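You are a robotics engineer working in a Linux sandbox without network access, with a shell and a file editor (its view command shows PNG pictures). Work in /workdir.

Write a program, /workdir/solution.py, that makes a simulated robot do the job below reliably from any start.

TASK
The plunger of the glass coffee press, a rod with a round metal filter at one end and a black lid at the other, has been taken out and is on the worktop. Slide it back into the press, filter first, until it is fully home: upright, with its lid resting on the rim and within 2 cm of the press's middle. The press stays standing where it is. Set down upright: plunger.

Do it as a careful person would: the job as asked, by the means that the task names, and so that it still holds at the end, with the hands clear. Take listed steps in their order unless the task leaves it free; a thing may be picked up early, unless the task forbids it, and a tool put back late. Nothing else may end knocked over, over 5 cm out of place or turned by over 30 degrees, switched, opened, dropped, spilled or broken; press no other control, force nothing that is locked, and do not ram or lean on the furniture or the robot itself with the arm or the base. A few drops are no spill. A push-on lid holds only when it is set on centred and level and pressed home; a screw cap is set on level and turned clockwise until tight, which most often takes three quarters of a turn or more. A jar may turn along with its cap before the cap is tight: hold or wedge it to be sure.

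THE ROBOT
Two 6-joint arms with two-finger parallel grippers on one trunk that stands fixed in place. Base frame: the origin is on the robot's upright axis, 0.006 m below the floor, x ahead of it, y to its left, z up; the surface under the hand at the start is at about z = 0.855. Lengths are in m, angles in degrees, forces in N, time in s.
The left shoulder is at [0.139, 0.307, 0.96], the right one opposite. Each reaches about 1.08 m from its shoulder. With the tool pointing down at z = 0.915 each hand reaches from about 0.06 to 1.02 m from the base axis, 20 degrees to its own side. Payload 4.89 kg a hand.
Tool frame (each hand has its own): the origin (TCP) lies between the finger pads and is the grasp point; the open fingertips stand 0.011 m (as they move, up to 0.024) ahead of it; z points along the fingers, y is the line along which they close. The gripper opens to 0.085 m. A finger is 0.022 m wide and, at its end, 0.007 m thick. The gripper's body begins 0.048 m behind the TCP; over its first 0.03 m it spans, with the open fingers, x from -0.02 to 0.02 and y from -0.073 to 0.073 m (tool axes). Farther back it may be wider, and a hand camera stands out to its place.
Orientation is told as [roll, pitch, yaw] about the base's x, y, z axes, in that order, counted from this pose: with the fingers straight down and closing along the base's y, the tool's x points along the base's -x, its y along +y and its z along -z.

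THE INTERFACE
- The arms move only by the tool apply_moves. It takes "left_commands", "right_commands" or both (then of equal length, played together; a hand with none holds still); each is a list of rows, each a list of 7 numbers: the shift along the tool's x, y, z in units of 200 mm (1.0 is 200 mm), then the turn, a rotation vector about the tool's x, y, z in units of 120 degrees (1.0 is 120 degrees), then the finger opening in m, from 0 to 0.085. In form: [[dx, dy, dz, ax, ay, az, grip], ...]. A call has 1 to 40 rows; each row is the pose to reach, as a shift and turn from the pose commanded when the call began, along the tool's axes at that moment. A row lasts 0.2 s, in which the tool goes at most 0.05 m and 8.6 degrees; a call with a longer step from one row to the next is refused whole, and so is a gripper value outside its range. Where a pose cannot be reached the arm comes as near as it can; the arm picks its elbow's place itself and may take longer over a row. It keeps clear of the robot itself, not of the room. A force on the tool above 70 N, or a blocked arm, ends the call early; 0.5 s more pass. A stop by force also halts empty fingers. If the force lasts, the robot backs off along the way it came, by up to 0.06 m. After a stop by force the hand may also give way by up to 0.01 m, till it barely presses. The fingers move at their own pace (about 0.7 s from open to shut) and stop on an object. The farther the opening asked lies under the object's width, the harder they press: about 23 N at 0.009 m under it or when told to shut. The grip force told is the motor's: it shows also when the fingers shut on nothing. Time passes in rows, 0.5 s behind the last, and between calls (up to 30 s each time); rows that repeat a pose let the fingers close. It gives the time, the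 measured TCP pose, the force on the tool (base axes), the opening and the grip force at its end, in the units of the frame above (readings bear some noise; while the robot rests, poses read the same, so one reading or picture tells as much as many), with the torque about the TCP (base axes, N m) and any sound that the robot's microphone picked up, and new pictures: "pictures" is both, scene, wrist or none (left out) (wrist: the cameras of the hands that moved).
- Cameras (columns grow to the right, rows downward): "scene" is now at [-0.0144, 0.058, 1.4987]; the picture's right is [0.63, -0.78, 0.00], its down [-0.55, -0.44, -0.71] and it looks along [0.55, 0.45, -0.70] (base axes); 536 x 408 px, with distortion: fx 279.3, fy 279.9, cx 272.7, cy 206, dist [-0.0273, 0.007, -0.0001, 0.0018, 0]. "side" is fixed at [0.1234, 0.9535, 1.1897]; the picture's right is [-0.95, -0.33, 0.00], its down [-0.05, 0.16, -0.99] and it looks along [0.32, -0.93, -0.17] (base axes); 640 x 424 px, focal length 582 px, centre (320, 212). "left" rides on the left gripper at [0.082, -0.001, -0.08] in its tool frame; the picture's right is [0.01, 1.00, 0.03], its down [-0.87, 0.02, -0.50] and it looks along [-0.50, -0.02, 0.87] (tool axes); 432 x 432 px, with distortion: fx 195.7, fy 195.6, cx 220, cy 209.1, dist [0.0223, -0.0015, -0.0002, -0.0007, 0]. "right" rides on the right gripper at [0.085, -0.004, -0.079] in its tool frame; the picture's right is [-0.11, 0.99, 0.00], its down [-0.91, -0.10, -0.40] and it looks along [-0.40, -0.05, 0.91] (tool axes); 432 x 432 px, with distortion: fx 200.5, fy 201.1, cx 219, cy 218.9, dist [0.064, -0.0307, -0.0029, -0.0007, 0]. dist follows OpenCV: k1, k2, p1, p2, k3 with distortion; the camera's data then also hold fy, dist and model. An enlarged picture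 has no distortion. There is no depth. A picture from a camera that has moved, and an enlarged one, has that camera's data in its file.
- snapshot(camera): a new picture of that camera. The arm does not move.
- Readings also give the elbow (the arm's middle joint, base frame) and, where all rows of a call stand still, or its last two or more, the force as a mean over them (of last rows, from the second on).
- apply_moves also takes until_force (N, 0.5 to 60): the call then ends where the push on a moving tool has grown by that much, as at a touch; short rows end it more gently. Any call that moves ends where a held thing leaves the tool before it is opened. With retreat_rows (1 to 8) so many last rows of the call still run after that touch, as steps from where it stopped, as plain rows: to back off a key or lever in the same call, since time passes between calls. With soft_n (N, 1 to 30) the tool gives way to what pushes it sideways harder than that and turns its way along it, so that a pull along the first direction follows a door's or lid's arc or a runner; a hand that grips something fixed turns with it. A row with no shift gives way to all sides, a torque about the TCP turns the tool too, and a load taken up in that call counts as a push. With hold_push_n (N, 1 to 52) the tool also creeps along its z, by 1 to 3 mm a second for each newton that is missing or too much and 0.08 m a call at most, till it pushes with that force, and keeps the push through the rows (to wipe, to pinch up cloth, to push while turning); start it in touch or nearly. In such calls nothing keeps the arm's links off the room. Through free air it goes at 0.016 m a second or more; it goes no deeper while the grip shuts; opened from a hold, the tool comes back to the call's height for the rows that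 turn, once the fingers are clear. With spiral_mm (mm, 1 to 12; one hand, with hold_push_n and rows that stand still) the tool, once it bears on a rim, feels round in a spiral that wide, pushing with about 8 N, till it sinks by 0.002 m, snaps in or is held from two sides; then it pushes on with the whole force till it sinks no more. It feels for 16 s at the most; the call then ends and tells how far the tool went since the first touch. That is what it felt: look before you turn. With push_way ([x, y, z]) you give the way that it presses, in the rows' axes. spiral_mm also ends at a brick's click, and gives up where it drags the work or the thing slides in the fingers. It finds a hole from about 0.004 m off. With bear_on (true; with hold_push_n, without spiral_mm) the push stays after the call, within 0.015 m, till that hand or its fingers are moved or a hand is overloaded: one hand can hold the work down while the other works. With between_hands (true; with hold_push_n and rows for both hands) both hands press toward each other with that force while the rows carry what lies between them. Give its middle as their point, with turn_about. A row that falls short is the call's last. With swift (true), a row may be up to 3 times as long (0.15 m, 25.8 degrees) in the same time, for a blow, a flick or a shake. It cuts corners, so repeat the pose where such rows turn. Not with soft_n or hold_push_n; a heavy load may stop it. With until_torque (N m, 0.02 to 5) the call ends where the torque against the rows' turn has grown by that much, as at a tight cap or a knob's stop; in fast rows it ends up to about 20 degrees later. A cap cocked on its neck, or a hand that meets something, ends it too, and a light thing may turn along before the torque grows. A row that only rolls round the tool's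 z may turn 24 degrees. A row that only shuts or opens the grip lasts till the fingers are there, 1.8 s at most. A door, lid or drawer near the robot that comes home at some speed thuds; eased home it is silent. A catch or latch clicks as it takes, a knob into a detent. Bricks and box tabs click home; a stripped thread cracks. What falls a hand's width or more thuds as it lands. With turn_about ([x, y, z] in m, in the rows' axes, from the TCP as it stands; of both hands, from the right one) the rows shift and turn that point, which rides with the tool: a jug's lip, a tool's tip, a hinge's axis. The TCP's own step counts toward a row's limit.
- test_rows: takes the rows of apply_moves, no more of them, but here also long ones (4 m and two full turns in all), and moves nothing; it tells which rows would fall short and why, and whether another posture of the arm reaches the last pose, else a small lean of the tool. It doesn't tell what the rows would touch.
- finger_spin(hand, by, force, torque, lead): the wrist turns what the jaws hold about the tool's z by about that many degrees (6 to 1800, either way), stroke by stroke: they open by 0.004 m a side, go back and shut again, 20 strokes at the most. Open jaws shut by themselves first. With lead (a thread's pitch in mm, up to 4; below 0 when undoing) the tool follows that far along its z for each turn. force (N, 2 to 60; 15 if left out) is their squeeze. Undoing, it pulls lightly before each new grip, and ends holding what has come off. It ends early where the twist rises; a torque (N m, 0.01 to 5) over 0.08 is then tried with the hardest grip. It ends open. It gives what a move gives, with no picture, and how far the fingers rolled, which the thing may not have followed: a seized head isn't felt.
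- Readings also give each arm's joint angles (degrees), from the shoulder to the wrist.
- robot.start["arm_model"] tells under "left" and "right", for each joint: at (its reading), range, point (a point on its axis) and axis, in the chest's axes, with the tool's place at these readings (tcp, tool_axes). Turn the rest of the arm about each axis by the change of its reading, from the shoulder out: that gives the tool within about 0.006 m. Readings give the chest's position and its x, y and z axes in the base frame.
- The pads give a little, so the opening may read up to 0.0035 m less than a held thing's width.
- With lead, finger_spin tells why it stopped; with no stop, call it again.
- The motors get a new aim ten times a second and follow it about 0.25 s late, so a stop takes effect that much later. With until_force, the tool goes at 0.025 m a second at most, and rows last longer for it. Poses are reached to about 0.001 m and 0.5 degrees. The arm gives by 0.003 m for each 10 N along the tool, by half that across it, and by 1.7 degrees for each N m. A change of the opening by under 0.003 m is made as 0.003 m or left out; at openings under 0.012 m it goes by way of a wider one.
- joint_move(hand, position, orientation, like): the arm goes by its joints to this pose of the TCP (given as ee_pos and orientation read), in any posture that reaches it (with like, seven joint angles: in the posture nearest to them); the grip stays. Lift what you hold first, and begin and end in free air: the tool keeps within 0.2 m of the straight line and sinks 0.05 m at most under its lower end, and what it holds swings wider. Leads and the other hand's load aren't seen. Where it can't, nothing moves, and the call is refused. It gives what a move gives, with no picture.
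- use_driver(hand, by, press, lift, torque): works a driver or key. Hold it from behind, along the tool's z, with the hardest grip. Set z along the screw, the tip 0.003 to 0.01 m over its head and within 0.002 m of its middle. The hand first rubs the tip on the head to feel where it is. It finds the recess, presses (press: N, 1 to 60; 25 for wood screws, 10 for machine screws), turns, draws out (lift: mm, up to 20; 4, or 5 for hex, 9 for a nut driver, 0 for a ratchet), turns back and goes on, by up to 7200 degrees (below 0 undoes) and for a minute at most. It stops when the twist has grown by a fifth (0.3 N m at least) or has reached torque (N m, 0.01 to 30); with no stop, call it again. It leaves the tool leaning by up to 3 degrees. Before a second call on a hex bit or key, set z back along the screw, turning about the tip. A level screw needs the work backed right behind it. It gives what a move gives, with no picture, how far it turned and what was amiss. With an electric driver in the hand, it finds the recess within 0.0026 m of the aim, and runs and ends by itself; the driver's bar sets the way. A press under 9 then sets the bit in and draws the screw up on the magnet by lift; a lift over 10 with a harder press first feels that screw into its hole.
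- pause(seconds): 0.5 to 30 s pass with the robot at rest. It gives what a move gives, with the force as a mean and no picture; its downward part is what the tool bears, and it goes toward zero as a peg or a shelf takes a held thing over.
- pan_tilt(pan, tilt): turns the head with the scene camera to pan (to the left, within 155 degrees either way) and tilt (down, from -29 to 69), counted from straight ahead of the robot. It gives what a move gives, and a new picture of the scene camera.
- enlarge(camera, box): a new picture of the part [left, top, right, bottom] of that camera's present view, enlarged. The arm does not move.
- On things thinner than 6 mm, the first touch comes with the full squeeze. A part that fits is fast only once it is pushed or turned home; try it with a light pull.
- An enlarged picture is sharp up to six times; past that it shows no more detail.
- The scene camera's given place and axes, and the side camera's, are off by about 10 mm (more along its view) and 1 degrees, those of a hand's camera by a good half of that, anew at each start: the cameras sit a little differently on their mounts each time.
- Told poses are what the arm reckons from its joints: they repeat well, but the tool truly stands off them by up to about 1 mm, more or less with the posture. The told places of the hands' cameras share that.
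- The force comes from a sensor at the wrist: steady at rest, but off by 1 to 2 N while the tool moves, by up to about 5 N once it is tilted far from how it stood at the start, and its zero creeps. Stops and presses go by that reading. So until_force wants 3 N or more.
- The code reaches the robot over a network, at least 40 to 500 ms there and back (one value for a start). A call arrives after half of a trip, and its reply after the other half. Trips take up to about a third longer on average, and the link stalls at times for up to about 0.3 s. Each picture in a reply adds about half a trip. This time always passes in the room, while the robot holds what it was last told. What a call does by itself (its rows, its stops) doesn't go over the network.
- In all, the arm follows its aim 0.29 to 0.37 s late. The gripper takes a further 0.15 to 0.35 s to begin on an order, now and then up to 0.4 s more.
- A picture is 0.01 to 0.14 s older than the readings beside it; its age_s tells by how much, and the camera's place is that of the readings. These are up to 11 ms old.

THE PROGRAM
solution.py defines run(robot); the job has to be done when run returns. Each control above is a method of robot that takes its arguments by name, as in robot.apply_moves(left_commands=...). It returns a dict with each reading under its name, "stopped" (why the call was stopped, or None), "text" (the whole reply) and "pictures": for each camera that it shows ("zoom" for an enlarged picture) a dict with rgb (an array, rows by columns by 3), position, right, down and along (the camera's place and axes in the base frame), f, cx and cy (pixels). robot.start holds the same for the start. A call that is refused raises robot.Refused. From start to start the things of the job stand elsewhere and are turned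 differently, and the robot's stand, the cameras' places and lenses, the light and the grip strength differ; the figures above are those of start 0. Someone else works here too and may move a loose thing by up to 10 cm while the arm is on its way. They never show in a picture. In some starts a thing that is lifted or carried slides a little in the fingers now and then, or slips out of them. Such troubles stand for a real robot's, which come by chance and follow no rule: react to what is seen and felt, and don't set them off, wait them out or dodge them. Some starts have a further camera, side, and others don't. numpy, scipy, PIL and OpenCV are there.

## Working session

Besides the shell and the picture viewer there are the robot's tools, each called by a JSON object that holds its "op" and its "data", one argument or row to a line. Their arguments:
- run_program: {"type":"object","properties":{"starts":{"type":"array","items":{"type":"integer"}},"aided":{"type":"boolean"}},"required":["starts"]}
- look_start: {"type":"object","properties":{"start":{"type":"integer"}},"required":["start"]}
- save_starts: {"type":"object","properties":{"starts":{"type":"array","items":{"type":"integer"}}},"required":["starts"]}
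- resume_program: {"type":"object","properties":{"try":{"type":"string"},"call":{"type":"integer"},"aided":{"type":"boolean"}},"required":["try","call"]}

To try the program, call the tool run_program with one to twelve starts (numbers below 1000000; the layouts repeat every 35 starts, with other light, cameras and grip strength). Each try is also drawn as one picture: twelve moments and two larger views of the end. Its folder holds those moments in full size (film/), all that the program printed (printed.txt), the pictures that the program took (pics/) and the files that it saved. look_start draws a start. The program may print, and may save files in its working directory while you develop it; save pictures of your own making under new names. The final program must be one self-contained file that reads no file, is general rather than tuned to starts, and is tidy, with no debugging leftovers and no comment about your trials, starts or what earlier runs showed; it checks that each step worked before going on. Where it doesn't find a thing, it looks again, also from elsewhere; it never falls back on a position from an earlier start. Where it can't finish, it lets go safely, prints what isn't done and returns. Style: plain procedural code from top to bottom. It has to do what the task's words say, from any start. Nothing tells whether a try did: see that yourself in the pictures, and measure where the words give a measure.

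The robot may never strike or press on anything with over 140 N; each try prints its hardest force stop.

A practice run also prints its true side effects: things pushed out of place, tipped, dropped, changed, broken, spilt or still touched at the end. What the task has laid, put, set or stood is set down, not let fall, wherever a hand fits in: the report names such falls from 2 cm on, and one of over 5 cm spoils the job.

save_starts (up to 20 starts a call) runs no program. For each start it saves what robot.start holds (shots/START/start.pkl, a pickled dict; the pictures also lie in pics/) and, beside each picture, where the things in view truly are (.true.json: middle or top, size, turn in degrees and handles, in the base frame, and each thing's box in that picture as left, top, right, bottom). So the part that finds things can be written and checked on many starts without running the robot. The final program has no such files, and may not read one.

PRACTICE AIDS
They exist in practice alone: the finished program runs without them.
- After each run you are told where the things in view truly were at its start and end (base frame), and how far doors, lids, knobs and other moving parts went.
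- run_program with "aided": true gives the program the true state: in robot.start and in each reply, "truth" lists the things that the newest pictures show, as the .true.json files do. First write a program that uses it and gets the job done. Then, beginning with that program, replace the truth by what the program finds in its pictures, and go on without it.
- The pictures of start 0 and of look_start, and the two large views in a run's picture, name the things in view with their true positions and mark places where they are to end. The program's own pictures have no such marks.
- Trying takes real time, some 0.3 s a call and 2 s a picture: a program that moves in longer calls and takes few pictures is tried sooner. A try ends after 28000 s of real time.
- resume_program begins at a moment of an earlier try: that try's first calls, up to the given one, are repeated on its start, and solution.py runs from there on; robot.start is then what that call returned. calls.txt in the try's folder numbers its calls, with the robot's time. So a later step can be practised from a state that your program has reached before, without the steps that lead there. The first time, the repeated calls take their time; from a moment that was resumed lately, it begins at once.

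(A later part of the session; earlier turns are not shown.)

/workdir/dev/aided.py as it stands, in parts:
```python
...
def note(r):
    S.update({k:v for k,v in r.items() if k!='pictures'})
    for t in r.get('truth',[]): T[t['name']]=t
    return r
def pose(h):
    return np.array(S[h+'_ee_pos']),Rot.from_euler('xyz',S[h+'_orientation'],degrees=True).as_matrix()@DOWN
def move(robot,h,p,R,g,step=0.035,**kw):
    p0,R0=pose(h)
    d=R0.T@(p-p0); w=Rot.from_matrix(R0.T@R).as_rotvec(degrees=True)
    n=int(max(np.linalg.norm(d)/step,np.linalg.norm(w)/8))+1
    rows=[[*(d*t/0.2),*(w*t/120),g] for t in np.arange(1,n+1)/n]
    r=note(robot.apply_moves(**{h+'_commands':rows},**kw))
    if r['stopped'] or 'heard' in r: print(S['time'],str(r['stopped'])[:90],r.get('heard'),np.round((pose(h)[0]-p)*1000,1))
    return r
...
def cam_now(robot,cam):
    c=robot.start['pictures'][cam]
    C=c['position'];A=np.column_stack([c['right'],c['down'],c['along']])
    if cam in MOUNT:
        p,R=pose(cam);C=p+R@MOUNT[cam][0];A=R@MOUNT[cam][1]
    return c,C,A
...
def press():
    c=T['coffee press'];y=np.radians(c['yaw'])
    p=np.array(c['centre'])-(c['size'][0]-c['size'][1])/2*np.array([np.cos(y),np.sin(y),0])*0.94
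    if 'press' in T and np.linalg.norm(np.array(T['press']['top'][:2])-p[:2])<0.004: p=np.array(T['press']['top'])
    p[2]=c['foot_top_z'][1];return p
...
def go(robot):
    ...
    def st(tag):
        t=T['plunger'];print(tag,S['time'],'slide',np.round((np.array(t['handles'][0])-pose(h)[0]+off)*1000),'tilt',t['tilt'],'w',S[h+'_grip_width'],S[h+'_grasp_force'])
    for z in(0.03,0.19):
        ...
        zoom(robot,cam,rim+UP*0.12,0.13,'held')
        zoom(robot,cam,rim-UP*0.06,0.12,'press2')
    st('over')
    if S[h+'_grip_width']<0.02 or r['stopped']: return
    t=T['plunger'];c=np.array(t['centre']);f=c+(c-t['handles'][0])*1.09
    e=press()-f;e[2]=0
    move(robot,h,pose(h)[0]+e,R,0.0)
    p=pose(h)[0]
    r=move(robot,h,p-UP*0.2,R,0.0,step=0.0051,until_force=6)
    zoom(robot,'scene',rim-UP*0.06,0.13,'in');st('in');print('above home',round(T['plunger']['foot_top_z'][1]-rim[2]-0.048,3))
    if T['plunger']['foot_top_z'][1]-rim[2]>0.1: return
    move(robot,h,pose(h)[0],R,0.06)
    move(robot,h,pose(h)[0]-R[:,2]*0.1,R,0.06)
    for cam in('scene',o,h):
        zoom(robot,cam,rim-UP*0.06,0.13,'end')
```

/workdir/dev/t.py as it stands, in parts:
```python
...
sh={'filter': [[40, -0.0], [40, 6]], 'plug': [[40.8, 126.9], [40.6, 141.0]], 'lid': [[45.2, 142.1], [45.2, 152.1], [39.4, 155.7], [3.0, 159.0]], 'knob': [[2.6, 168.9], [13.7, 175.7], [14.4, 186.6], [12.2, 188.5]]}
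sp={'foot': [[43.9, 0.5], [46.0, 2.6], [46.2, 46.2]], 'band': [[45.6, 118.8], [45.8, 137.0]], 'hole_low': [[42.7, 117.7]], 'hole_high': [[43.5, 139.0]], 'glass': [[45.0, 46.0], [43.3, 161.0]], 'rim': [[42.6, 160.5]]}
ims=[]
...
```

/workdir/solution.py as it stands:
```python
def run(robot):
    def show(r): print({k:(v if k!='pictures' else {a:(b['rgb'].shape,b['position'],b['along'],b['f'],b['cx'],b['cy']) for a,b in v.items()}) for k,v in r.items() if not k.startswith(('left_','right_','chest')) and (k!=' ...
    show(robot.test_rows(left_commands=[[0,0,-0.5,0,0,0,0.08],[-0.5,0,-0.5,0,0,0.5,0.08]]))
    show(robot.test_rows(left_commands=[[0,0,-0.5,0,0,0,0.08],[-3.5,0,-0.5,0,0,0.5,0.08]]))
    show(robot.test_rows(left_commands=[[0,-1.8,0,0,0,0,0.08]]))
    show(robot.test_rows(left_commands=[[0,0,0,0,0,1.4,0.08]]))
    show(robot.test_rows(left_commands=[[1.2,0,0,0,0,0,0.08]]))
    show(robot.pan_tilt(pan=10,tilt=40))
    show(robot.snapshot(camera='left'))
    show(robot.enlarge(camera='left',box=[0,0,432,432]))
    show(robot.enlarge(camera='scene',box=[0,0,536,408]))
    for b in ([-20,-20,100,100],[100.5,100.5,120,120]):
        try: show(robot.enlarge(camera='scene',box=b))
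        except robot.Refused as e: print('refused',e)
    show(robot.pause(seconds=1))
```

```bash
cd /workdir/dev; cat > core.py <<'E'
"""Slide the plunger back into the coffee press.

Both things are solids of revolution, so they are found and measured by fitting their outlines to
the edges in the pictures of the head camera and of both hand cameras. The same fits calibrate the
cameras against each other. One hand takes the plunger by its knob (standing it up first if it
lies), centres it over the press and lowers it by touch, while the other hand watches.

A thing's pose is (foot, axis): the middle of its underside and the unit vector along its length.
A tool's pose is (position, axes). All that is known so far is kept in the dict `world`.
"""
import cv2
import numpy as np
from scipy.optimize import least_squares
from scipy.spatial.transform import Rotation

UP = np.array([0.0, 0.0, 1.0])
TOOL_DOWN = np.diag([-1.0, 1.0, -1.0])
HANDS = ("left", "right")
CAMERAS = ("scene", "left", "right")

# Convex parts as (radius, height) profiles in mm at nominal size; the true size is measured.
LID = {
    "plug": [(40.7, 127), (40.7, 142)],
    "lid": [(45.2, 142), (45.2, 152), (39.4, 155.7), (3, 159)],
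    "knob": [(2.6, 169), (13.7, 175.7), (14.4, 186.6), (12.2, 188.5)],
}
STEEL = {"filter_low": [(40.2, 0)], "filter_high": [(40.2, 6.5)], "rod": [(1.8, 7), (1.8, 127)]}
PRESS = {
    "base": [(44, 0.5), (46, 2.6), (46.2, 46.2)],
    "glass": [(45, 46), (43.3, 161)],
    "band": [(45.7, 118.8), (45.7, 137)],
    "hole_low": [(42.7, 117.7)],
    "hole_high": [(43.5, 139)],
    "rim": [(42.6, 160.5)],
}
FILTER_RADIUS, PLUG_HEIGHT, FLANGE_HEIGHT, KNOB_HEIGHT = 0.040, 0.127, 0.1415, 0.181
LID_RADIUS, RIM_HEIGHT = 0.0452, 0.161

# Layout of the calibration vector: each camera's shift and turn on its mount, each thing's
# scale across and along its axis, and the height of the worktop.
MOUNT = {"scene": slice(0, 6), "left": slice(6, 12), "right": slice(12, 18)}
SCALE = {"plunger": slice(18, 20), "press": slice(20, 22)}
WORKTOP = 22

OPEN, SHUT = 0.062, 0.0
KNOB_AHEAD = 0.006  # of the TCP, which keeps the fingertips just off the lid
STANDOFF = 0.08
WATCH_HEIGHT, TRAVEL_HEIGHT = 0.47, 0.33  # of the TCP over the worktop
CARRY_GAP = 0.035  # between the filter and the rim
TOUCH = 4.0


class Setback(Exception):
    """A step did not work; the message says which."""


# ---------------------------------------------------------------- geometry

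def unit(v):
    return v / np.maximum(np.linalg.norm(v, axis=-1, keepdims=True), 1e-12)


def turn(rotvec):
    return cv2.Rodrigues(np.asarray(rotvec, float))[0]


def turn_between(a, b):
    """The shortest turn that takes the unit vector a to b."""
    return turn(unit(np.cross(a, b)) * np.arccos(np.clip(a @ b, -1, 1)))


def rotvec_of(matrix):
    return Rotation.from_matrix(matrix).as_rotvec()


def tilt_of(axis):
    return np.degrees(np.arccos(np.clip(axis[2], -1, 1)))


def heading_of(v):
    return np.degrees(np.arctan2(v[1], v[0]))


def direction(heading, tilt):
    return Rotation.from_euler("yz", [tilt, heading], degrees=True).apply(UP)


def tool_axes(heading, lean, roll=0):
    """Fingers down, then rolled about themselves and leant so that they point along heading."""
    return Rotation.from_euler("zyz", [roll, -lean, heading], degrees=True).as_matrix() @ TOOL_DOWN


def steps_along(poses, step):
    """The tool poses on the way from the first pose through the others, at most step apart."""
    out = []
    for (p0, axes0), (p1, axes1) in zip(poses, poses[1:]):
        rotvec = rotvec_of(axes0.T @ axes1)
        count = int(max(np.linalg.norm(p1 - p0) / step, np.linalg.norm(rotvec) / np.radians(7))) + 1
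        out += [(p0 + t * (p1 - p0), axes0 @ turn(t * rotvec)) for t in np.arange(1, count + 1) / count]
    return out


def point_on(world, kind, height, pose=None):
    """The point on a thing's axis at this nominal height."""
    foot, axis = pose or world[kind]
    return foot + axis * height * world["calibration"][SCALE[kind]][1]


def from_rim(world, height, pose=None):
    """From the middle of the press's rim to the point of the plunger's axis at this height."""
    return point_on(world, "plunger", height, pose) - point_on(world, "press", RIM_HEIGHT)


def in_press(world, pose=None):
    offset = from_rim(world, 0, pose)
    return offset[2] < -0.008 and np.linalg.norm(offset[:2]) < 0.03


def is_home(world):
    offset = from_rim(world, FLANGE_HEIGHT)
    return abs(offset[2]) < 0.003 and np.linalg.norm(offset[:2]) < 0.006


# ---------------------------------------------------------------- cameras

def told_camera(picture):
    axes = np.column_stack([picture["right"], picture["down"], picture["along"]])
    return {"eye": np.array(picture["position"], float), "axes": turn(rotvec_of(axes)),
            "f": picture["f"], "centre": np.array([picture["cx"], picture["cy"]]) - 0.5}


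def corrected(camera, mount):
    return dict(camera, eye=camera["eye"] + camera["axes"] @ mount[:3], axes=camera["axes"] @ turn(mount[3:]))


def project(camera, points):
    local = (points - camera["eye"]) @ camera["axes"]
    return local[..., :2] / np.maximum(local[..., 2:], 0.02) * camera["f"] + camera["centre"]


def pixels_per_metre(camera, points):
    return camera["f"] / np.maximum((points - camera["eye"]) @ camera["axes"][:, 2], 0.02)


def camera_now(world, name):
    camera = world["cameras"][name]
    if name in HANDS:
        position, axes = tool_pose(world, name)
        camera = dict(camera, eye=position + axes @ camera["eye"], axes=axes @ camera["axes"])
    return corrected(camera, world["calibration"][MOUNT[name]])


def picture_size(world, name):
    return np.array(world["robot"].start["pictures"][name]["rgb"].shape[1::-1])


def take_picture(world, name, low, high):
    """An undistorted picture of this box of the view: its told camera, its true one and its pixels."""
    picture = world["robot"].enlarge(camera=name, box=[int(v) for v in (*low, *high)])["pictures"]["zoom"]
    told = told_camera(picture)
    return told, corrected(told, world["calibration"][MOUNT[name]]), np.asarray(picture["rgb"], np.float32)


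# ---------------------------------------------------------------- outlines and edges

def place(body, pose, scale):
    """Body points (an offset from the axis, then a height) as points of the base frame."""
    foot, axis = pose
    radial = body[:, :3] - np.outer(body[:, :3] @ axis, axis)
    return foot + scale[0] * radial + scale[1] * body[:, 3:] * axis


def outward(sides):
    return unit(np.column_stack([sides[:, 1], -sides[:, 0]]))


def beyond(hull, pixels):
    """How far each pixel lies outside a convex polygon."""
    normals = outward(np.roll(hull, -1, 0) - hull)
    return (pixels @ normals.T - (hull * normals).sum(1)).max(1)


def outline(shape, camera, pose, scale, spacing=0.003):
    """Points on the visible edges of a thing: body point, pixel, normal (dark to light) and part."""
    foot, axis = pose
    across = unit(np.cross(axis, np.eye(3)[np.argmin(abs(axis))]))
    angles = np.linspace(0, 2 * np.pi, 64, endpoint=False)
    ring = np.outer(np.cos(angles), across) + np.outer(np.sin(angles), np.cross(axis, across))
    eye_height = 1000 * (camera["eye"] - foot) @ axis
    hulls, remoteness, edges = {}, {}, {}
    for part, profile in shape.items():
        body = np.vstack([np.column_stack([ring * r, np.full(len(ring), h)]) for r, h in profile]) / 1000
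        points = place(body, pose, scale)
        pixels = project(camera, points)
        corners = cv2.convexHull(pixels.astype(np.float32), returnPoints=False)[:, 0]
        loop = np.append(corners, corners[0])
        sides = np.diff(pixels[loop], axis=0)
        run_up = np.append(0, np.cumsum(np.linalg.norm(sides, axis=1) + 1e-9))
        stops = np.arange(0, run_up[-1], spacing * pixels_per_metre(camera, points).max())
        side = np.searchsorted(run_up, stops, side="right") - 1
        share = ((stops - run_up[side]) / np.diff(run_up)[side])[:, None]
        edges[part] = body[loop[side]] * (1 - share) + body[loop[side + 1]] * share, outward(sides[side])
        hulls[part] = pixels[corners]
        remoteness[part] = abs(eye_height - np.clip(eye_height, profile[0][1], profile[-1][1]))

    margin = 0.001 * pixels_per_metre(camera, foot + 0.1 * axis)
    columns = []
    for part, (body, normals) in edges.items():
        pixels = project(camera, place(body, pose, scale))
        seen = np.full(len(body), part != "glass")
        if part == "base":
            seen = beyond(hulls["glass"], pixels) > margin
        elif part in ("hole_low", "hole_high"):
            seen = beyond(hulls["hole_low" if part == "hole_high" else "hole_high"], pixels) < -2 * margin
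            normals = -normals
        elif part not in PRESS:
            for other in shape:
                if other != part and (remoteness[other] < remoteness[part] or {part, other} <= set(LID)):
                    seen &= beyond(hulls[other], pixels) > margin
        columns.append((body[seen], pixels[seen], normals[seen], np.full(seen.sum(), part)))
    return dict(zip(("body", "pixel", "normal", "part"), map(np.concatenate, zip(*columns))))


def edge_maps(image):
    """How clear an edge there is near each pixel: 16 maps by its direction, then 8 for either sign."""
    level = np.log(cv2.GaussianBlur(image.mean(2), (0, 0), 0.6) + 15)
    gx, gy = cv2.Sobel(level, cv2.CV_32F, 1, 0) / 8, cv2.Sobel(level, cv2.CV_32F, 0, 1) / 8
    slope = np.hypot(gx, gy) + 1e-6
    along = [(gx * np.cos(a) + gy * np.sin(a)) / slope for a in np.arange(16) * np.pi / 8]
    maps = [np.clip((c - 0.8) / 0.15, 0, 1) * np.clip((slope - 0.02) / 0.1, 0, 1) for c in along]
    maps += [np.clip((abs(c) - 0.8) / 0.15, 0, 1) * np.clip((slope - 0.01) / 0.025, 0, 1) for c in along[:8]]
    maps = np.array([cv2.blur(cv2.dilate(np.float32(m), np.ones((3, 3))), (3, 3)) for m in maps])
    maps[:, [0, -1]] = maps[:, :, [0, -1]] = 0
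    return maps


def best_shift(maps, line, reach):
    """The score and the shift in pixels at which an outline lies best on the edges."""
    sector = np.round(np.arctan2(line["normal"][:, 1], line["normal"][:, 0]) * 8 / np.pi).astype(int)
    layer = np.where(np.isin(line["part"], [*STEEL, "rim"]), 16 + sector % 8, sector % 16)
    shifts = np.arange(-int(reach), int(reach) + 1)
    pixels = np.round(line["pixel"]).astype(int)
    cols = np.clip(pixels[:, :1] + shifts, 0, maps.shape[2] - 1)
    rows = np.clip(pixels[:, 1:] + shifts, 0, maps.shape[1] - 1)
    weights = np.where(np.isin(line["part"], [*STEEL]), 0.4, 1.0)
    scores = np.tensordot(weights, maps[layer[:, None, None], rows[:, :, None], cols[:, None, :]], 1)
    row, col = np.unravel_index(scores.argmax(), scores.shape)
    return scores[row, col] / max(weights.sum(), 1), shifts[[col, row]]


def nearest_edges(image, line, reach):
    """For each outline point: how far along its normal the picture's edge lies, and how clear (0 to 1)."""
    span = np.arange(-reach - 2, reach + 2.1, 0.5)
    grid = line["pixel"][:, None] + line["normal"][:, None] * span[:, None]
    sideways = outward(line["normal"])[:, None]
    colours = np.mean([cv2.remap(image, np.float32(grid + s * sideways), None, cv2.INTER_LINEAR,
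                                 borderMode=cv2.BORDER_REPLICATE) for s in range(-2, 3)], 0)
    grey = colours.mean(2)
    change = colours[:, 5:-1] - colours[:, 1:-5]
    response = change.mean(2)
    steel, rim = np.isin(line["part"], [*STEEL]), line["part"] == "rim"
    response[steel] = np.sqrt((change[steel] ** 2).mean(2))  # steel may be darker or lighter
    response[rim] = (grey[:, 6:] + grey[:, :-6] - 2 * grey[:, 3:-3])[rim]  # the rim is a dark line
    response /= grey.mean(1, keepdims=True) + 15

    span, before, middle, after = span[4:-4], response[:, :-2], response[:, 1:-1], response[:, 2:]
    peaks = np.where((middle > before) & (middle >= after), np.clip(middle, 0, 0.4), 0)
    best = np.arange(len(peaks)), (np.sqrt(peaks) * np.exp(-0.5 * (span / reach) ** 2)).argmax(1)
    bend = np.minimum(before[best] - 2 * middle[best] + after[best], -1e-6)
    offsets = span[best[1]] + 0.25 * np.clip((before[best] - after[best]) / bend, -1, 1)
    in_view = ((line["pixel"] > 3) & (line["pixel"] < np.array(image.shape[1::-1]) - 4)).all(1)
    return offsets, in_view * np.clip((peaks[best] - 0.02) / 0.06, 0, 1)


def nudged(pose, change):
    return pose[0] + change[:3], unit(pose[1] + change[3:])


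def misfit(line, camera, pose, scale):
    """How many pixels the thing's edges lie off those that were found in the picture."""
    return ((project(camera, place(line["body"], pose, scale)) - line["edge"]) * line["normal"]).sum(1)


def fit_outline(shape, camera, image, pose, scale):
    """Pull an outline onto the edges: gives the share that is borne out, the pose and those points."""
    for reach in (12, 9, 6, 4, 3, 2.5):
        line = outline(shape, camera, pose, scale)
        if not 30 < len(line["part"]) < 3000:
            return 0, pose, line
        offsets, clarity = nearest_edges(image, line, reach)
        line["edge"] = line["pixel"] + line["normal"] * offsets[:, None]
        line["weight"] = clarity * np.where(line["part"] == "rod", 0.5, 1)

        def residuals(change):
            return np.append(line["weight"] * misfit(line, camera, nudged(pose, change), scale), 10 * change)

        fit = least_squares(residuals, np.zeros(6), loss="cauchy", f_scale=reach / 5, x_scale=0.01, max_nfev=8)
        pose = nudged(pose, fit.x)
    good = (abs(misfit(line, camera, pose, scale)) < 1.2) & (clarity > 0.25)
    steel = np.isin(line["part"], [*STEEL])
    share = min(good[group].mean() for group in (steel, ~steel) if group.any())
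    return share, pose, {key: column[good] for key, column in line.items()}


# ---------------------------------------------------------------- finding and measuring

def sight(world, name, kind, guess):
    """Look closely with one camera for a thing near a guessed pose; None if it is not seen there."""
    shape = PRESS if kind == "press" else LID if in_press(world, guess) else {**LID, **STEEL}
    scale = world["calibration"][SCALE[kind]]
    camera, size = camera_now(world, name), picture_size(world, name)
    ends = np.array([point_on(world, kind, h, guess) for h in (0.12 if shape is LID else 0, 0.16)])
    pixels, border = project(camera, ends), 0.08 * pixels_per_metre(camera, ends)[:, None]
    if (pixels < 0).any() or (pixels > size).any():
        return None
    low, high = np.maximum((pixels - border).min(0), 0), np.minimum((pixels + border).max(0), size)
    told, camera, image = take_picture(world, name, low, high)

    density = pixels_per_metre(camera, ends.mean(0))
    shrink = min(1.0, 400 / density)
    small = dict(camera, f=camera["f"] * shrink, centre=(camera["centre"] + 0.5) * shrink - 0.5)
    maps = edge_maps(cv2.resize(image, None, fx=shrink, fy=shrink, interpolation=cv2.INTER_AREA))
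    image = cv2.GaussianBlur(image, (0, 0), 0.8)
    leaning = [direction(heading, tilt) for tilt in (8, 16, 25) for heading in range(0, 360, 30)]
    for leans in ([UP], leaning):
        trials = []
        for lean in leans:
            axis = turn_between(UP, guess[1]) @ lean
            foot = guess[0] + PLUG_HEIGHT * (guess[1] - axis)
            score, shift = best_shift(maps, outline(shape, small, (foot, axis), scale, 0.006), 0.04 * density * shrink)
            trials.append((score, (foot + camera["axes"][:, :2] @ shift / (density * shrink), axis)))
        starts = [max(trials, key=lambda trial: trial[0])[1]] + ([] if leans is leaning else [guess])
        share, pose, line = max((fit_outline(shape, camera, image, s, scale) for s in starts), key=lambda f: f[0])
        if share > 0.45 and (kind == "plunger" or tilt_of(pose[1]) < 8):
            return {"name": name, "told": told, "pose": pose, "line": line, "share": share}
    return None


def reconcile(world, kind, sightings):
    """Fit one pose, and the calibration, to the sightings; keep both if the sightings agree."""
    prior, start = world["calibration"], sightings[0]["pose"]
    whiten = np.linalg.inv(np.linalg.cholesky(world["covariance"]))
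    weights = [s["line"]["weight"] / 0.0015 / pixels_per_metre(s["told"], place(s["line"]["body"], start, (1, 1)))
               for s in sightings]

    def errors(x):
        calibration, pose = prior + x[6:], nudged(start, x[:6])
        known = [whiten @ x[6:], x[3:6]]
        if kind == "press":
            known += [pose[1][:2] / 0.002, [(pose[0][2] - calibration[WORKTOP]) / 0.0002]]
        return [np.concatenate(known)] + [
            w * misfit(s["line"], corrected(s["told"], calibration[MOUNT[s["name"]]]), pose, calibration[SCALE[kind]])
            for s, w in zip(sightings, weights)]

    fit = least_squares(lambda x: np.concatenate(errors(x)), np.zeros(6 + len(prior)), x_scale=0.05, max_nfev=6)
    surprise, *misfits = errors(fit.x)
    if surprise @ surprise > 40 or max(np.sqrt(np.mean(m ** 2)) for m in misfits) > 0.5:
        return False
    foot, axis = nudged(start, fit.x[:6])
    world[kind] = foot, UP if kind == "press" else axis
    world["calibration"] = prior + fit.x[6:]
    world["covariance"] = np.linalg.inv(fit.jac.T @ fit.jac)[6:, 6:]
    return True


def measure(world, kind, found=None):
    """Measure a thing near its last pose, or near a sighting; gives the number of cameras that agree."""
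    guess = found["pose"] if found else world[kind]
    sightings = [found if found and found["name"] == name else sight(world, name, kind, guess) for name in CAMERAS]
    sightings = sorted(filter(None, sightings), key=lambda s: -s["share"])
    groups = [sightings]
    if len(sightings) == 3:
        groups += [sightings[:2], sightings[::2], sightings[1:]]
    return next((len(group) for group in groups if group and reconcile(world, kind, group)), 0)


def likely_poses(world, kind, camera, maps, axes):
    """The few poses on the worktop, with one of these axes, whose outlines fit a whole view best."""
    shape = PRESS if kind == "press" else {**LID, **STEEL}
    scale, worktop = world["calibration"][SCALE[kind]], world["calibration"][WORKTOP]
    doubt = np.sqrt(world["covariance"][WORKTOP, WORKTOP])
    levels = [worktop] if doubt < 0.02 else [worktop - doubt, worktop, worktop + doubt]
    cells = [np.array([x, y, z]) for x in np.arange(0.15, 1.2, 0.11) for y in np.arange(-0.77, 0.8, 0.11) for z in levels]
    trials = []
    for axis in axes:
        lift = FILTER_RADIUS * np.linalg.norm(axis[:2]) + 0.09 * axis[2]
        for cell in cells:
            middle = cell + lift * UP
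            pixel, density = project(camera, middle), pixels_per_metre(camera, middle)
            if (pixel < 0).any() or (pixel > maps.shape[:0:-1]).any() or density > camera["f"] / 0.2:
                continue
            line = outline(shape, camera, (middle - 0.09 * axis, axis), scale, 0.008)
            score, shift = best_shift(maps, line, 0.07 * density)
            ray = camera["axes"] @ np.append((pixel + shift - camera["centre"]) / camera["f"], 1)
            if ray[2] < -0.1:
                trials.append((score, camera["eye"] + ray * (middle[2] - camera["eye"][2]) / ray[2] - 0.09 * axis, axis))
    poses = []
    for score, foot, axis in sorted(trials, key=lambda trial: -trial[0]):
        if score > 0.4 and len(poses) < 3 and all(
                np.linalg.norm(project(camera, foot) - project(camera, other)) > 12 for other, _ in poses):
            poses.append((foot, axis))
    return poses


def search(world, kind):
    """Look for a thing all over the worktop, with one camera after the other."""
    lying = [direction(heading, 88) for heading in range(0, 360, 15)]
    for name in CAMERAS:
        _, camera, image = take_picture(world, name, (0, 0), picture_size(world, name))
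        maps = edge_maps(image)
        for axes in [[UP]] if kind == "press" else [[UP], lying]:
            for guess in likely_poses(world, kind, camera, maps, axes):
                found = sight(world, name, kind, guess)
                if found and measure(world, kind, found):
                    return True
    return False


def locate(world, kind):
    """With empty hands: find a thing where it was last, else anywhere, else from other viewpoints."""
    if kind in world and measure(world, kind) or search(world, kind):
        return
    for x, y in ((0.5, 0), (0.45, 0.3), (0.45, -0.3), (0.85, 0)):
        watch(world, [np.array([x, y + side, world["calibration"][WORKTOP]]) for side in (-0.1, 0.1)])
        if search(world, kind):
            return
    raise Setback(f"the {kind} is nowhere to be seen on the worktop")


# ---------------------------------------------------------------- moving the arms

def tool_pose(world, hand):
    reading = world["reading"]
    axes = Rotation.from_euler("xyz", reading[hand + "_orientation"], degrees=True).as_matrix() @ TOOL_DOWN
    return np.array(reading[hand + "_ee_pos"], float), axes


def arm_chain(world, hand, angles):
    """The points of the joints and of the TCP, the joints' axes and the tool's axes at these angles."""
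    model = world["robot"].start["arm_model"][hand]
    axes, shift = np.transpose(world["reading"]["chest axes"]), np.array(world["reading"]["chest position"])
    points, hinges = [], []
    for point, hinge, angle in zip(np.array(model["point"]), np.array(model["axis"]), angles - model["at"]):
        points.append(shift + axes @ point)
        hinges.append(axes @ hinge)
        axes = axes @ turn(hinge * np.radians(angle))
        shift = points[-1] - axes @ point
    return np.array(points + [shift + axes @ model["tcp"]]), np.array(hinges), axes @ np.transpose(model["tool_axes"])


def link_points(points):
    return np.vstack([np.linspace(a, b, 5) for a, b in zip(points[2:], points[3:])])


def strain(world, hand, path):
    """How awkward a path of the tool is for the arm: 0 if it is easy, infinite if it cannot be done."""
    limits = np.array(world["robot"].start["arm_model"][hand]["range"])
    other = HANDS[hand == "left"]
    other_arm = link_points(arm_chain(world, other, np.array(world["reading"][other + "_joint angles"]))[0])
    angles, worst = np.array(world["reading"][hand + "_joint angles"], float), 0
    for position, axes in steps_along([tool_pose(world, hand)] + path, 0.04):
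        for _ in range(3):
            points, hinges, now = arm_chain(world, hand, angles)
            jacobian = np.hstack([np.cross(hinges, points[-1] - points[:-1]), 0.3 * hinges]).T
            error = np.append(position - points[-1], 0.3 * rotvec_of(axes @ now.T))
            angles += np.degrees(np.linalg.solve(jacobian.T @ jacobian + 1e-5 * np.eye(7), jacobian.T @ error))
        leeway = np.minimum(angles - limits[:, 0], limits[:, 1] - angles)[limits[:, 1] > limits[:, 0]].min()
        mobility = np.linalg.svd(jacobian, compute_uv=False)[-1]
        gap = np.linalg.norm(link_points(points)[:, None] - other_arm, axis=2).min()
        if np.linalg.norm(error) > 0.002 or leeway < 4 or mobility < 0.03 or gap < 0.14:
            return np.inf
        worst = max(worst, 1 - leeway / 20, 1 - mobility / 0.11, 1 - gap / 0.2)
    return worst


def loosen(world, name):
    """A camera that has moved is off its told place in a slightly new way."""
    world["covariance"][MOUNT[name], MOUNT[name]] += np.diag([0.0003] * 3 + [0.0006] * 3) ** 2


def play(world, hand, rows, **options):
    """Play rows; a held plunger goes along with the tool. Gives why the call stopped, or None."""
    p0, axes0 = tool_pose(world, hand)
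    reply = world["robot"].apply_moves(**{hand + "_commands": np.array(rows, float).tolist()}, **options)
    world["reading"].update(reply)
    if world["holder"] == hand:
        p1, axes1 = tool_pose(world, hand)
        foot, axis = world["plunger"]
        world["plunger"] = p1 + axes1 @ axes0.T @ (foot - p0), axes1 @ axes0.T @ axis
        if reply[hand + "_grip_width"] < 0.015:
            world["holder"] = None
            raise Setback("the plunger slipped out of the fingers")
    return reply["stopped"]


def move(world, hand, path, step=0.035, touch=None):
    """Take the tool along a path. With touch (N), stop at a contact and tell whether there was one."""
    poses = steps_along([tool_pose(world, hand)] + path, step)
    options = {"until_force": touch} if touch else {}
    loosen(world, hand)
    for first in range(0, len(poses), 40):
        p0, axes0 = tool_pose(world, hand)
        rows = [[*(axes0.T @ (p - p0) / 0.2), *(np.degrees(rotvec_of(axes0.T @ axes)) / 120), world["opening"][hand]]
                for p, axes in poses[first:first + 40]]
        stopped = play(world, hand, rows, **options)
        if stopped and touch:
            return True
        if stopped:
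            raise Setback(f"the {hand} hand was {stopped}")
    if np.linalg.norm(tool_pose(world, hand)[0] - path[-1][0]) > 0.01:
        raise Setback(f"the {hand} hand fell short of its aim")
    return False


def set_fingers(world, hand, opening):
    world["opening"][hand] = opening
    play(world, hand, [[0, 0, 0, 0, 0, 0, opening]] * 2)


def watch(world, spots):
    """Park the hands high up on either side of these spots, with all cameras looking at them."""
    middle, worktop = np.mean(spots, 0), world["calibration"][WORKTOP]
    sides = [("left", max(spot[1] for spot in spots) + 0.26), ("right", min(spot[1] for spot in spots) - 0.26)]
    if sides[0][1] < tool_pose(world, "left")[0][1]:
        sides.reverse()
    for hand, y in sides:
        position, axes = tool_pose(world, hand)
        raised = np.append(position[:2], max(position[2], worktop + TRAVEL_HEIGHT))
        post = np.array([np.clip(middle[0] - 0.12, 0.38, 0.55), np.clip(y, -0.62, 0.62), worktop + WATCH_HEIGHT])
        aimed = post, tool_axes(heading_of(middle - post), 30)
        paths = [[(raised, axes), (post, axes), aimed], [(raised, axes), aimed],
                 [(raised, axes), unwound(world, hand, post), aimed]]
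        path = next((path for path in paths if strain(world, hand, path) < np.inf), None)
        if path:
            move(world, hand, path)
    gaze = unit(middle + 0.15 * UP - world["cameras"]["scene"]["eye"])
    reply = world["robot"].pan_tilt(pan=float(heading_of(gaze)), tilt=float(min(tilt_of(gaze) - 90, 68)))
    world["cameras"]["scene"] = told_camera(reply["pictures"]["scene"])
    loosen(world, "scene")


def from_shoulder(world, hand, point):
    return point - world["robot"].start["arm_model"][hand]["point"][0] - world["reading"]["chest position"]


def unwound(world, hand, position):
    """The pose at this position with the fingers down and the wrist in the middle of its range."""
    return position, tool_axes(heading_of(from_shoulder(world, hand, position)), 0)


# ---------------------------------------------------------------- handling the plunger

def grip_pose(world, hold, pose=None, standoff=0.0):
    """The tool's pose on the knob; hold is the tool's axes for an upright plunger."""
    axes = turn_between(UP, (pose or world["plunger"])[1]) @ hold
    return point_on(world, "plunger", KNOB_HEIGHT, pose) - (KNOB_AHEAD + standoff) * axes[:, 2], axes


def approach(world, hand, hold):
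    """The path from where the hand is parked to just short of the knob, coming from above."""
    position, axes = grip_pose(world, hold, standoff=STANDOFF)
    above = np.append(position[:2], max(position[2], world["calibration"][WORKTOP] + TRAVEL_HEIGHT))
    return [unwound(world, hand, tool_pose(world, hand)[0]), (above, axes), (position, axes)]


def take_knob(world, grips, route):
    """Take the plunger with the grip (dislike, hand, hold) that suits a route of its poses best."""
    costs = [dislike + strain(world, hand, approach(world, hand, hold) + [grip_pose(world, hold, p) for p in route])
             for dislike, hand, hold in grips]
    if min(costs) == np.inf:
        raise Setback("neither hand can take the plunger where it has to go")
    _, hand, hold = grips[int(np.argmin(costs))]
    world["opening"][hand] = OPEN
    aim = grip_pose(world, hold)
    move(world, hand, approach(world, hand, hold))
    if not measure(world, "plunger") or np.linalg.norm(grip_pose(world, hold)[0] - aim[0]) > 0.02:
        raise Setback("the plunger is no longer where it was")
    move(world, hand, [grip_pose(world, hold, standoff=0.045)], step=0.015)
    move(world, hand, [grip_pose(world, hold)], step=0.004, touch=TOUCH)
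    if measure(world, "plunger") and np.linalg.norm(grip_pose(world, hold)[0] - tool_pose(world, hand)[0]) < 0.005:
        set_fingers(world, hand, SHUT)
        if 0.022 < world["reading"][hand + "_grip_width"] < 0.036:
            world["holder"] = hand
            return
    let_go(world, hand)
    raise Setback("the fingers missed the knob")


def let_go(world, hand):
    world["holder"] = None
    set_fingers(world, hand, OPEN)
    position, axes = tool_pose(world, hand)
    move(world, hand, [(position - STANDOFF * axes[:, 2], axes)], step=0.015)


def carrying(world, route):
    """The tool's path that takes the held plunger through these poses."""
    position, axes = tool_pose(world, world["holder"])
    foot, axis = world["plunger"]
    swings = [turn_between(axis, pose[1]) for pose in route]
    return [(pose[0] + swing @ (position - foot), swing @ axes) for pose, swing in zip(route, swings)]


def shift_held(world, offset, step, touch=None):
    position, axes = tool_pose(world, world["holder"])
    return move(world, world["holder"], [(position + offset, axes)], step, touch)


def set_down(world):
    """Lower the held plunger till something bears it, and let go."""
    height = world["plunger"][0][2] - world["calibration"][WORKTOP]
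    if not (height > 0.02 and shift_held(world, (0.015 - height) * UP, 0.005, TOUCH)):
        shift_held(world, -0.04 * UP, 0.0015, TOUCH)
    let_go(world, world["holder"])


def stand_up(world):
    """Raise a lying plunger by its knob, with the filter just off the worktop, and set it down."""
    foot, axis = world["plunger"]
    heading, worktop = heading_of(axis), world["calibration"][WORKTOP]
    radius = FILTER_RADIUS * world["calibration"][SCALE["plunger"]][0]
    spot = np.append((foot + 0.07 * axis)[:2], worktop)
    route = [(foot, axis)]
    for share in np.linspace(0, 1, 7):
        leaning = direction(heading, tilt_of(axis) * (1 - share))
        height = worktop + 0.008 + radius * np.linalg.norm(leaning[:2])
        route.append((np.append((foot + share * (spot - foot))[:2], height), leaning))
    grips = [(abs(lean - 65) / 100 + roll / 600, hand, tool_axes(heading, lean, roll))
             for hand in HANDS for lean in (45, 55, 65, 75) for roll in (0, 180)]
    take_knob(world, grips, route)
    world["spot"] = spot
    move(world, world["holder"], carrying(world, route[1:]), step=0.012)
    if measure(world, "plunger"):
        move(world, world["holder"], carrying(world, route[-1:]), step=0.005)
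    set_down(world)


def pick_up(world):
    """Take the upright plunger and, unless it is in the press already, lift it higher than the rim."""
    foot = world["plunger"][0]
    over = point_on(world, "press", RIM_HEIGHT) + CARRY_GAP * UP
    lifted = np.append(foot[:2], over[2])
    way = [] if in_press(world) else [(lifted, UP), (over, UP)]
    route = [world["plunger"], *way, (world["press"][0], UP)]
    grips = []
    for hand in HANDS:
        out = from_shoulder(world, hand, (foot + over) / 2)
        grips += [(lean / 100 + abs(aside) / 200 + abs(np.linalg.norm(out) - 0.55), hand, tool_axes(heading_of(out) + aside, lean))
                  for lean in (25, 35, 45, 55) for aside in (0, -30, 30)]
    take_knob(world, grips, route)
    if way:
        world["spot"] = foot
        shift_held(world, lifted - foot, 0.015)


def measure_both(world):
    """While the plunger is held: measure the press, wherever it is now, and the plunger in the hand."""
    if not (measure(world, "press") or search(world, "press")):
        raise Setback("the press is out of sight")
    if not (measure(world, "plunger") or measure(world, "plunger")):
        raise Setback("the plunger cannot be made out in the hand")


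def enter_press(world):
    """Bring the filter over the mouth of the press, upright and centred, and lower it into the glass."""
    for _ in range(10):
        rim, offset = point_on(world, "press", RIM_HEIGHT), from_rim(world, 0)
        gap = CARRY_GAP if np.linalg.norm(offset[:2]) > 0.01 else 0.02
        path = carrying(world, [(rim + np.append(offset[:2], gap), world["plunger"][1]), (rim + gap * UP, UP)])
        if strain(world, world["holder"], path) == np.inf:
            raise Setback("the press is out of reach with this grip")
        move(world, world["holder"], path, step=0.02)
        measure_both(world)
        offset = from_rim(world, 0)
        if np.linalg.norm(offset[:2]) > 0.003 or tilt_of(world["plunger"][1]) > 1.5:
            continue
        shift_held(world, 0.008 * UP - offset, 0.004, TOUCH)
        if not shift_held(world, -0.03 * UP, 0.002, TOUCH):
            return
        shift_held(world, 0.02 * UP, 0.005)
    raise Setback("the filter does not go into the press")


def push_home(world):
    """Slide the plunger down, centre its lid and lower that onto the rim."""
    gap = from_rim(world, PLUG_HEIGHT)[2]
    if gap > 0.025:
        shift_held(world, 0.02 * UP - from_rim(world, PLUG_HEIGHT), 0.005, 2 * TOUCH)
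    measure_both(world)
    for force in (TOUCH, TOUCH, 2 * TOUCH, 3 * TOUCH, 5 * TOUCH):
        if not in_press(world):
            raise Setback("the filter is not in the press")
        offset = from_rim(world, PLUG_HEIGHT)
        shift_held(world, np.append(-offset[:2], max(0.006 - offset[2], 0)), 0.003)
        touched = shift_held(world, -(from_rim(world, FLANGE_HEIGHT)[2] + 0.008) * UP, 0.0015, force)
        measure_both(world)
        if touched and is_home(world):
            return
    raise Setback("the lid does not go down onto the rim")


def put_back(world):
    """Free the hand safely: leave the plunger in the press, or stand it where it was taken from."""
    if not in_press(world):
        rise = max(CARRY_GAP - from_rim(world, 0)[2], 0)
        shift_held(world, rise * UP, 0.015)
        above = np.append(world["spot"][:2], world["plunger"][0][2])
        move(world, world["holder"], carrying(world, [(above, UP)]), step=0.02)
    set_down(world)


# ---------------------------------------------------------------- the job

def new_world(robot):
    spread = [0.012] * 3 + [0.02] * 3 + ([0.006] * 3 + [0.012] * 3) * 2 + [0.006] * 4 + [0.05]
    covariance = np.diag(spread) ** 2
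    covariance[18:22, 18:22] += 0.05 ** 2  # the two things are large or small together
    world = {"robot": robot, "reading": dict(robot.start), "holder": None, "opening": dict.fromkeys(HANDS, 0.085),
             "calibration": np.array([0.0] * 18 + [1.0] * 4 + [0.86]), "covariance": covariance,
             "cameras": {name: told_camera(robot.start["pictures"][name]) for name in CAMERAS}}
    for hand in HANDS:
        position, axes = tool_pose(world, hand)
        camera = world["cameras"][hand]
        camera.update(eye=axes.T @ (camera["eye"] - position), axes=axes.T @ camera["axes"])
    return world


def next_step(world):
    """See how things stand, with the hands clear, and do what is due; True once the job is done."""
    for kind in ("press", "plunger"):
        if kind not in world:
            locate(world, kind)
    watch(world, [world["press"][0], world["plunger"][0]])
    locate(world, "press")
    locate(world, "plunger")
    if is_home(world):
        return True
    if tilt_of(world["plunger"][1]) > 30:
        stand_up(world)
        return False
    pick_up(world)
    if not in_press(world):
        enter_press(world)
    push_home(world)
    let_go(world, world["holder"])
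    return False


def run(robot):
    world = new_world(robot)
    for _ in range(9):
        try:
            if next_step(world):
                print("Done: the plunger is home, with its lid on the rim of the press.")
                return
        except (Setback, robot.Refused) as setback:
            print(f"Setback: {setback}.")
            if world["holder"]:
                put_back(world)
    print("Not done: the plunger has not been seen fully home in the press.")
E
cat > tsearch.py <<'E'
import sys,os,json,glob,pickle,time,numpy as np,cv2
import core as C
class R: pass
def truth(s):
    T={}
    for f in glob.glob(f'../shots/{s}/pics/*.true.json'):
        for t in json.load(open(f))['things']: T[t['name']]=t
    return T
def pr(T):
    c=T['coffee press'];y=np.radians(c['yaw'])
    p=np.array(c['centre'])-(c['size'][0]-c['size'][1])/2*np.array([np.cos(y),np.sin(y),0])*0.93;p[2]=c['foot_top_z'][0];return p,C.UP
def pl(T):
    c=T['plunger'];a=C.unit(np.array(c['handles'][0])-c['centre']);return np.array(c['centre'])-a*c['size'][2]/2,a
if __name__=='__main__':
  name=sys.argv[1]
  for s in sorted(int(s) for s in os.listdir('../shots') if os.path.exists(f'../shots/{s}/start.pkl')):
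    r=R();r.start=pickle.load(open(f'../shots/{s}/start.pkl','rb'));w=C.new_world(r);T=truth(s)
    if 'coffee press' not in T: T=truth(s%35)
    p=r.start['pictures'][name];K=np.array([[p['f'],0,p['cx']],[0,p['fy'],p['cy']],[0,0,1]])
    im=cv2.undistort(p['rgb'],K,p['dist']).astype('f');cam=C.told_camera(p);maps=C.edge_maps(im);out=[]
    for kind,tp in(('press',pr(T)),('plunger',pl(T))):
        t=time.time()
        P=C.likely_poses(w,kind,cam,maps,[C.UP] if tp[1][2]>0.9 else [C.direction(h,88) for h in range(0,360,15)])
        sh=C.PRESS if kind=='press' else {**C.LID,**C.STEEL}
        o=[]
        for q in P:
            m=tp[0]+0.09*tp[1];e=np.linalg.norm(C.project(cam,q[0]+0.09*q[1])-C.project(cam,m))/C.pixels_per_metre(cam,m)
            o.append('%s%.2f'%('*' if e<0.045 else '',C.best_shift(maps,C.outline(sh,cam,q,(1,1),0.008),2)[0]))
        out.append(f'{kind} {" ".join(o):18s} {time.time()-t:.1f}s')
        w['calibration'][22]=tp[0][2];w['covariance'][22,22]=1e-5
    print(s,*out)
E
python tsearch.py scene
```

```text
0 press *0.88 0.66 0.59    0.6s plunger *0.94 0.75 0.57    0.2s
1 press *0.95 0.70 0.65    0.7s plunger *0.93 0.82 0.69    0.2s
2 press *0.86 0.46 0.56    0.8s plunger *0.96 0.77 0.48    0.3s
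3 press *0.80 0.63 0.56    0.8s plunger *0.97 0.72 0.62    0.3s
4 press *0.80 0.69 0.52    0.7s plunger *0.98 0.83 0.67    0.3s
5 press *0.90 0.55 0.58    0.7s plunger *0.96 0.70 0.65    0.3s
6 press *0.89 0.68 0.45    0.7s plunger *0.96 0.75 0.49    0.3s
7 press *0.84 0.78 0.52    0.6s plunger *0.99 0.78 0.53    0.2s
8 press *0.78 0.66 0.62    0.7s plunger *0.86 0.81 0.65    0.2s
9 press *0.85 0.66 0.58    0.8s plunger *0.98 0.77 0.70    0.3s
10 press *0.84 0.73 0.72    0.7s plunger *0.82 0.70 0.71    0.3s
11 press *0.79 0.61 0.44    0.8s plunger *0.97 0.76 0.57    0.3s
12 press *0.89 0.70 0.55    0.6s plunger *0.95 0.84 0.62    0.2s
13 press *0.87 0.60 0.47    0.8s plunger *0.98 0.83 0.61    0.3s
14 press *0.79 0.62 0.60    0.8s plunger *0.96 0.78 0.64    0.3s
15 press *0.83 0.62 0.56    0.7s plunger *0.98 0.74 0.60    0.3s
16 press *0.80 0.73 0.47    0.7s plunger *0.97 0.64 0.56    0.3s
17 press *0.75 0.70 0.49    0.8s plunger *0.98 0.75 0.57    0.3s
18 press *0.83 0.62 0.51    0.8s plunger *0.96 0.75 0.61    0.3s
20 press *0.80 0.63 0.64    0.7s plunger *0.96 0.77 0.67    0.3s
21 press *0.79 0.70 0.57    0.8s plunger *0.96 0.77 0.64    0.3s
22 press *0.87 0.57 0.58    0.8s plunger *0.98 0.82 0.53    0.3s
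23 press *0.85 0.72 0.46    0.9s plunger *0.94 0.63 0.50    0.3s
24 press *0.79 0.62 0.65    0.6s plunger *0.97 0.67 0.63    0.2s
25 press *0.85 0.64 0.55    0.8s plunger *0.97 0.76 0.62    0.3s
26 press *0.82 0.55 0.51    0.8s plunger *0.97 0.72 0.66    0.3s
27 press *0.91 0.65 0.53    0.8s plunger *0.98 0.80 0.56    0.3s
28 press *0.89 0.80 0.49    0.9s plunger *0.99 0.83 0.66    0.3s
29 press *0.84 0.58 0.54    0.7s plunger *0.93 0.79 0.63    0.3s
30 press *0.86 0.70 0.53    0.7s plunger *0.97 0.80 0.56    0.3s
31 press *0.87 0.58 0.59    0.8s plunger *0.97 0.77 0.57    0.3s
32 press *0.81 0.62 0.57    0.7s plunger *0.96 0.75 0.57    0.3s
33 press *0.79 0.69 0.45    0.7s plunger *0.96 0.66 0.45    0.3s
34 press *0.83 0.61 0.55    0.8s plunger *0.97 0.68 0.61    0.3s
35 press *0.82 0.75 0.58    0.6s plunger *0.90 0.81 0.66    0.2s
36 press *0.94 0.72 0.62    0.6s plunger *0.96 0.82 0.72    0.2s
37 press *0.83 0.64 0.55    0.7s plunger *0.96 0.75 0.68    0.3s
38 press *0.88 0.59 0.54    0.8s plunger *0.97 0.73 0.64    0.3s
39 press *0.83 0.70 0.56    0.8s plunger *0.96 0.78 0.63    0.3s
40 press *0.88 0.60 0.48    0.8s plunger *0.98 0.73 0.51    0.3s
41 press *0.83 0.75 0.54    0.8s plunger *1.00 0.76 0.53    0.3s
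54 press *0.90 0.49 0.45    0.8s plunger *0.95 0.71 0.67    7.5s
1042 press *0.89 0.59 0.48    0.8s plunger *0.98 0.77 0.43    0.3s
2043 press *0.83 0.64 0.56    0.7s plunger *0.98 0.86 0.73    0.3s
3044 press *0.88 0.68 0.63    0.8s plunger *0.92 0.71 0.73    0.3s
40045 press *0.88 0.65 0.55    0.8s plunger *0.98 0.74 0.64    0.3s
50046 press *0.82 0.72 0.65    0.6s plunger *0.96 0.77 0.66    0.2s
60047 press *0.78 0.55 0.52    0.7s plunger *0.96 0.82 0.56    0.3s
123456 press *0.78 0.64 0.48    0.9s plunger *0.98 0.77 0.50    0.3s
700048 press *0.75 0.61 0.48    0.8s plunger *0.96 0.83 0.59    0.3s
800049 press *0.91 0.54 0.52    0.8s plunger *0.84 0.75 0.75    7.2s
900050 press *0.78 0.70 0.58    0.8s plunger *0.94 0.76 0.60    0.3s
```

```bash
cd /workdir/dev; cat > wrap.py <<'E'

# ======== development logging
import pickle as _pk, time as _tm, traceback as _tb
_T={};_L=[];_PIC=[];_S=[]
def _log(*a): _L.append(' '.join(str(x) for x in a))
def _truth(kind):
    c=_T.get('plunger' if kind=='plunger' else 'coffee press')
    if not c: return None
    if kind=='plunger':
        a=unit(np.array(c['handles'][0])-c['centre']) if c['tilt']>0 else UP
        return np.array(c['centre'])-a*c['size'][2]/2,a
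    y=np.radians(c['yaw']);p=np.array(c['centre'])-(c['size'][0]-c['size'][1])/2*np.array([np.cos(y),np.sin(y),0])*0.93;p[2]=c['foot_top_z'][0];return p,UP
class _Rb:
    def __init__(s,r): s.r=r;s.start=r.start;s.Refused=r.Refused;s.note(r.start)
    def note(s,x):
        for t in x.get('truth',[]): _T[t['name']]=t
        return x
    def __getattr__(s,n):
        def f(**k):
            x=s.note(getattr(s.r,n)(**k))
            if n=='enlarge': _PIC.append(x['pictures']['zoom'])
            if n=='apply_moves':
                h='left' if 'left_commands' in k else 'right'
                _log('   mv',x['time'],h,len(k[h+'_commands']),x[h+'_ee_pos'],x[h+'_orientation'],'F',x[h+'_wrist_force'],'w',x[h+'_grip_width'],x[h+'_grasp_force'],(x['stopped'] or '')[:80],x.get('heard',''))
            return x
        return f
def _wrap():
    g=globals();s0=sight;r0=reconcile
    def s1(world,name,kind,guess):
        n=len(_PIC);t=_tm.process_time();r=s0(world,name,kind,guess)
        _S.append('%s:%s'%(name[0],'%.2f'%r['share'] if r else 'X' if len(_PIC)>n else '-'))
        if len(_PIC)>n: _PIC[-1]=dict(pic=_PIC[-1],name=name,kind=kind,guess=guess,truth=_truth(kind),got=r and (r['share'],r['pose']),world={k:(v.copy() if hasattr(v,'copy') else v) for k,v in world.items() if k!='robot' and k!='reading'},reading={k:v for k,v in world['reading'].items() if k!='pictures'})
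        return r
    def r1(world,kind,ss):
        r=r0(world,kind,ss);t=_truth(kind);e=''
        if r:
            e='at %s tilt %.1f'%(world[kind][0].round(4),tilt_of(world[kind][1]))
            if t: e+=' ERR foot %s top %s'%(((world[kind][0]-t[0])*1000).round(1),((point_on(world,kind,0.18)-point_on(world,kind,0.18,t))*1000).round(1))
        _log(' see',len(_PIC),kind,' '.join(_S),len(ss),'ok' if r else 'REJECT',e,world['calibration'][18:].round(3));_S.clear();return r
    g['sight']=s1;g['reconcile']=r1
    for n in('search','watch','stand_up','pick_up','enter_press','push_home','let_go','put_back','set_down'):
        def mk(n,f):
            def h(world,*a,**k):
                _log('>',n,*[x for x in a if isinstance(x,str)])
                try: return f(world,*a,**k)
                except Setback as e: _log('SETBACK',n,e);raise
            return h
        g[n]=mk(n,g[n])
_run=run
def run(robot):
    _wrap();t=_tm.process_time()
    try:
        rb=_Rb(robot)
        if '_pre' in globals(): _pre(rb)
        _run(rb)
    except BaseException: _log(_tb.format_exc());raise
    finally:
        _log('cpu',_tm.process_time()-t)
        open('dev.txt','w').write('\n'.join(_L)+'\n');_pk.dump(_PIC,open('pics.pkl','wb'))
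E
cat core.py wrap.py > ../solution.py
```

```text
(no output)
```

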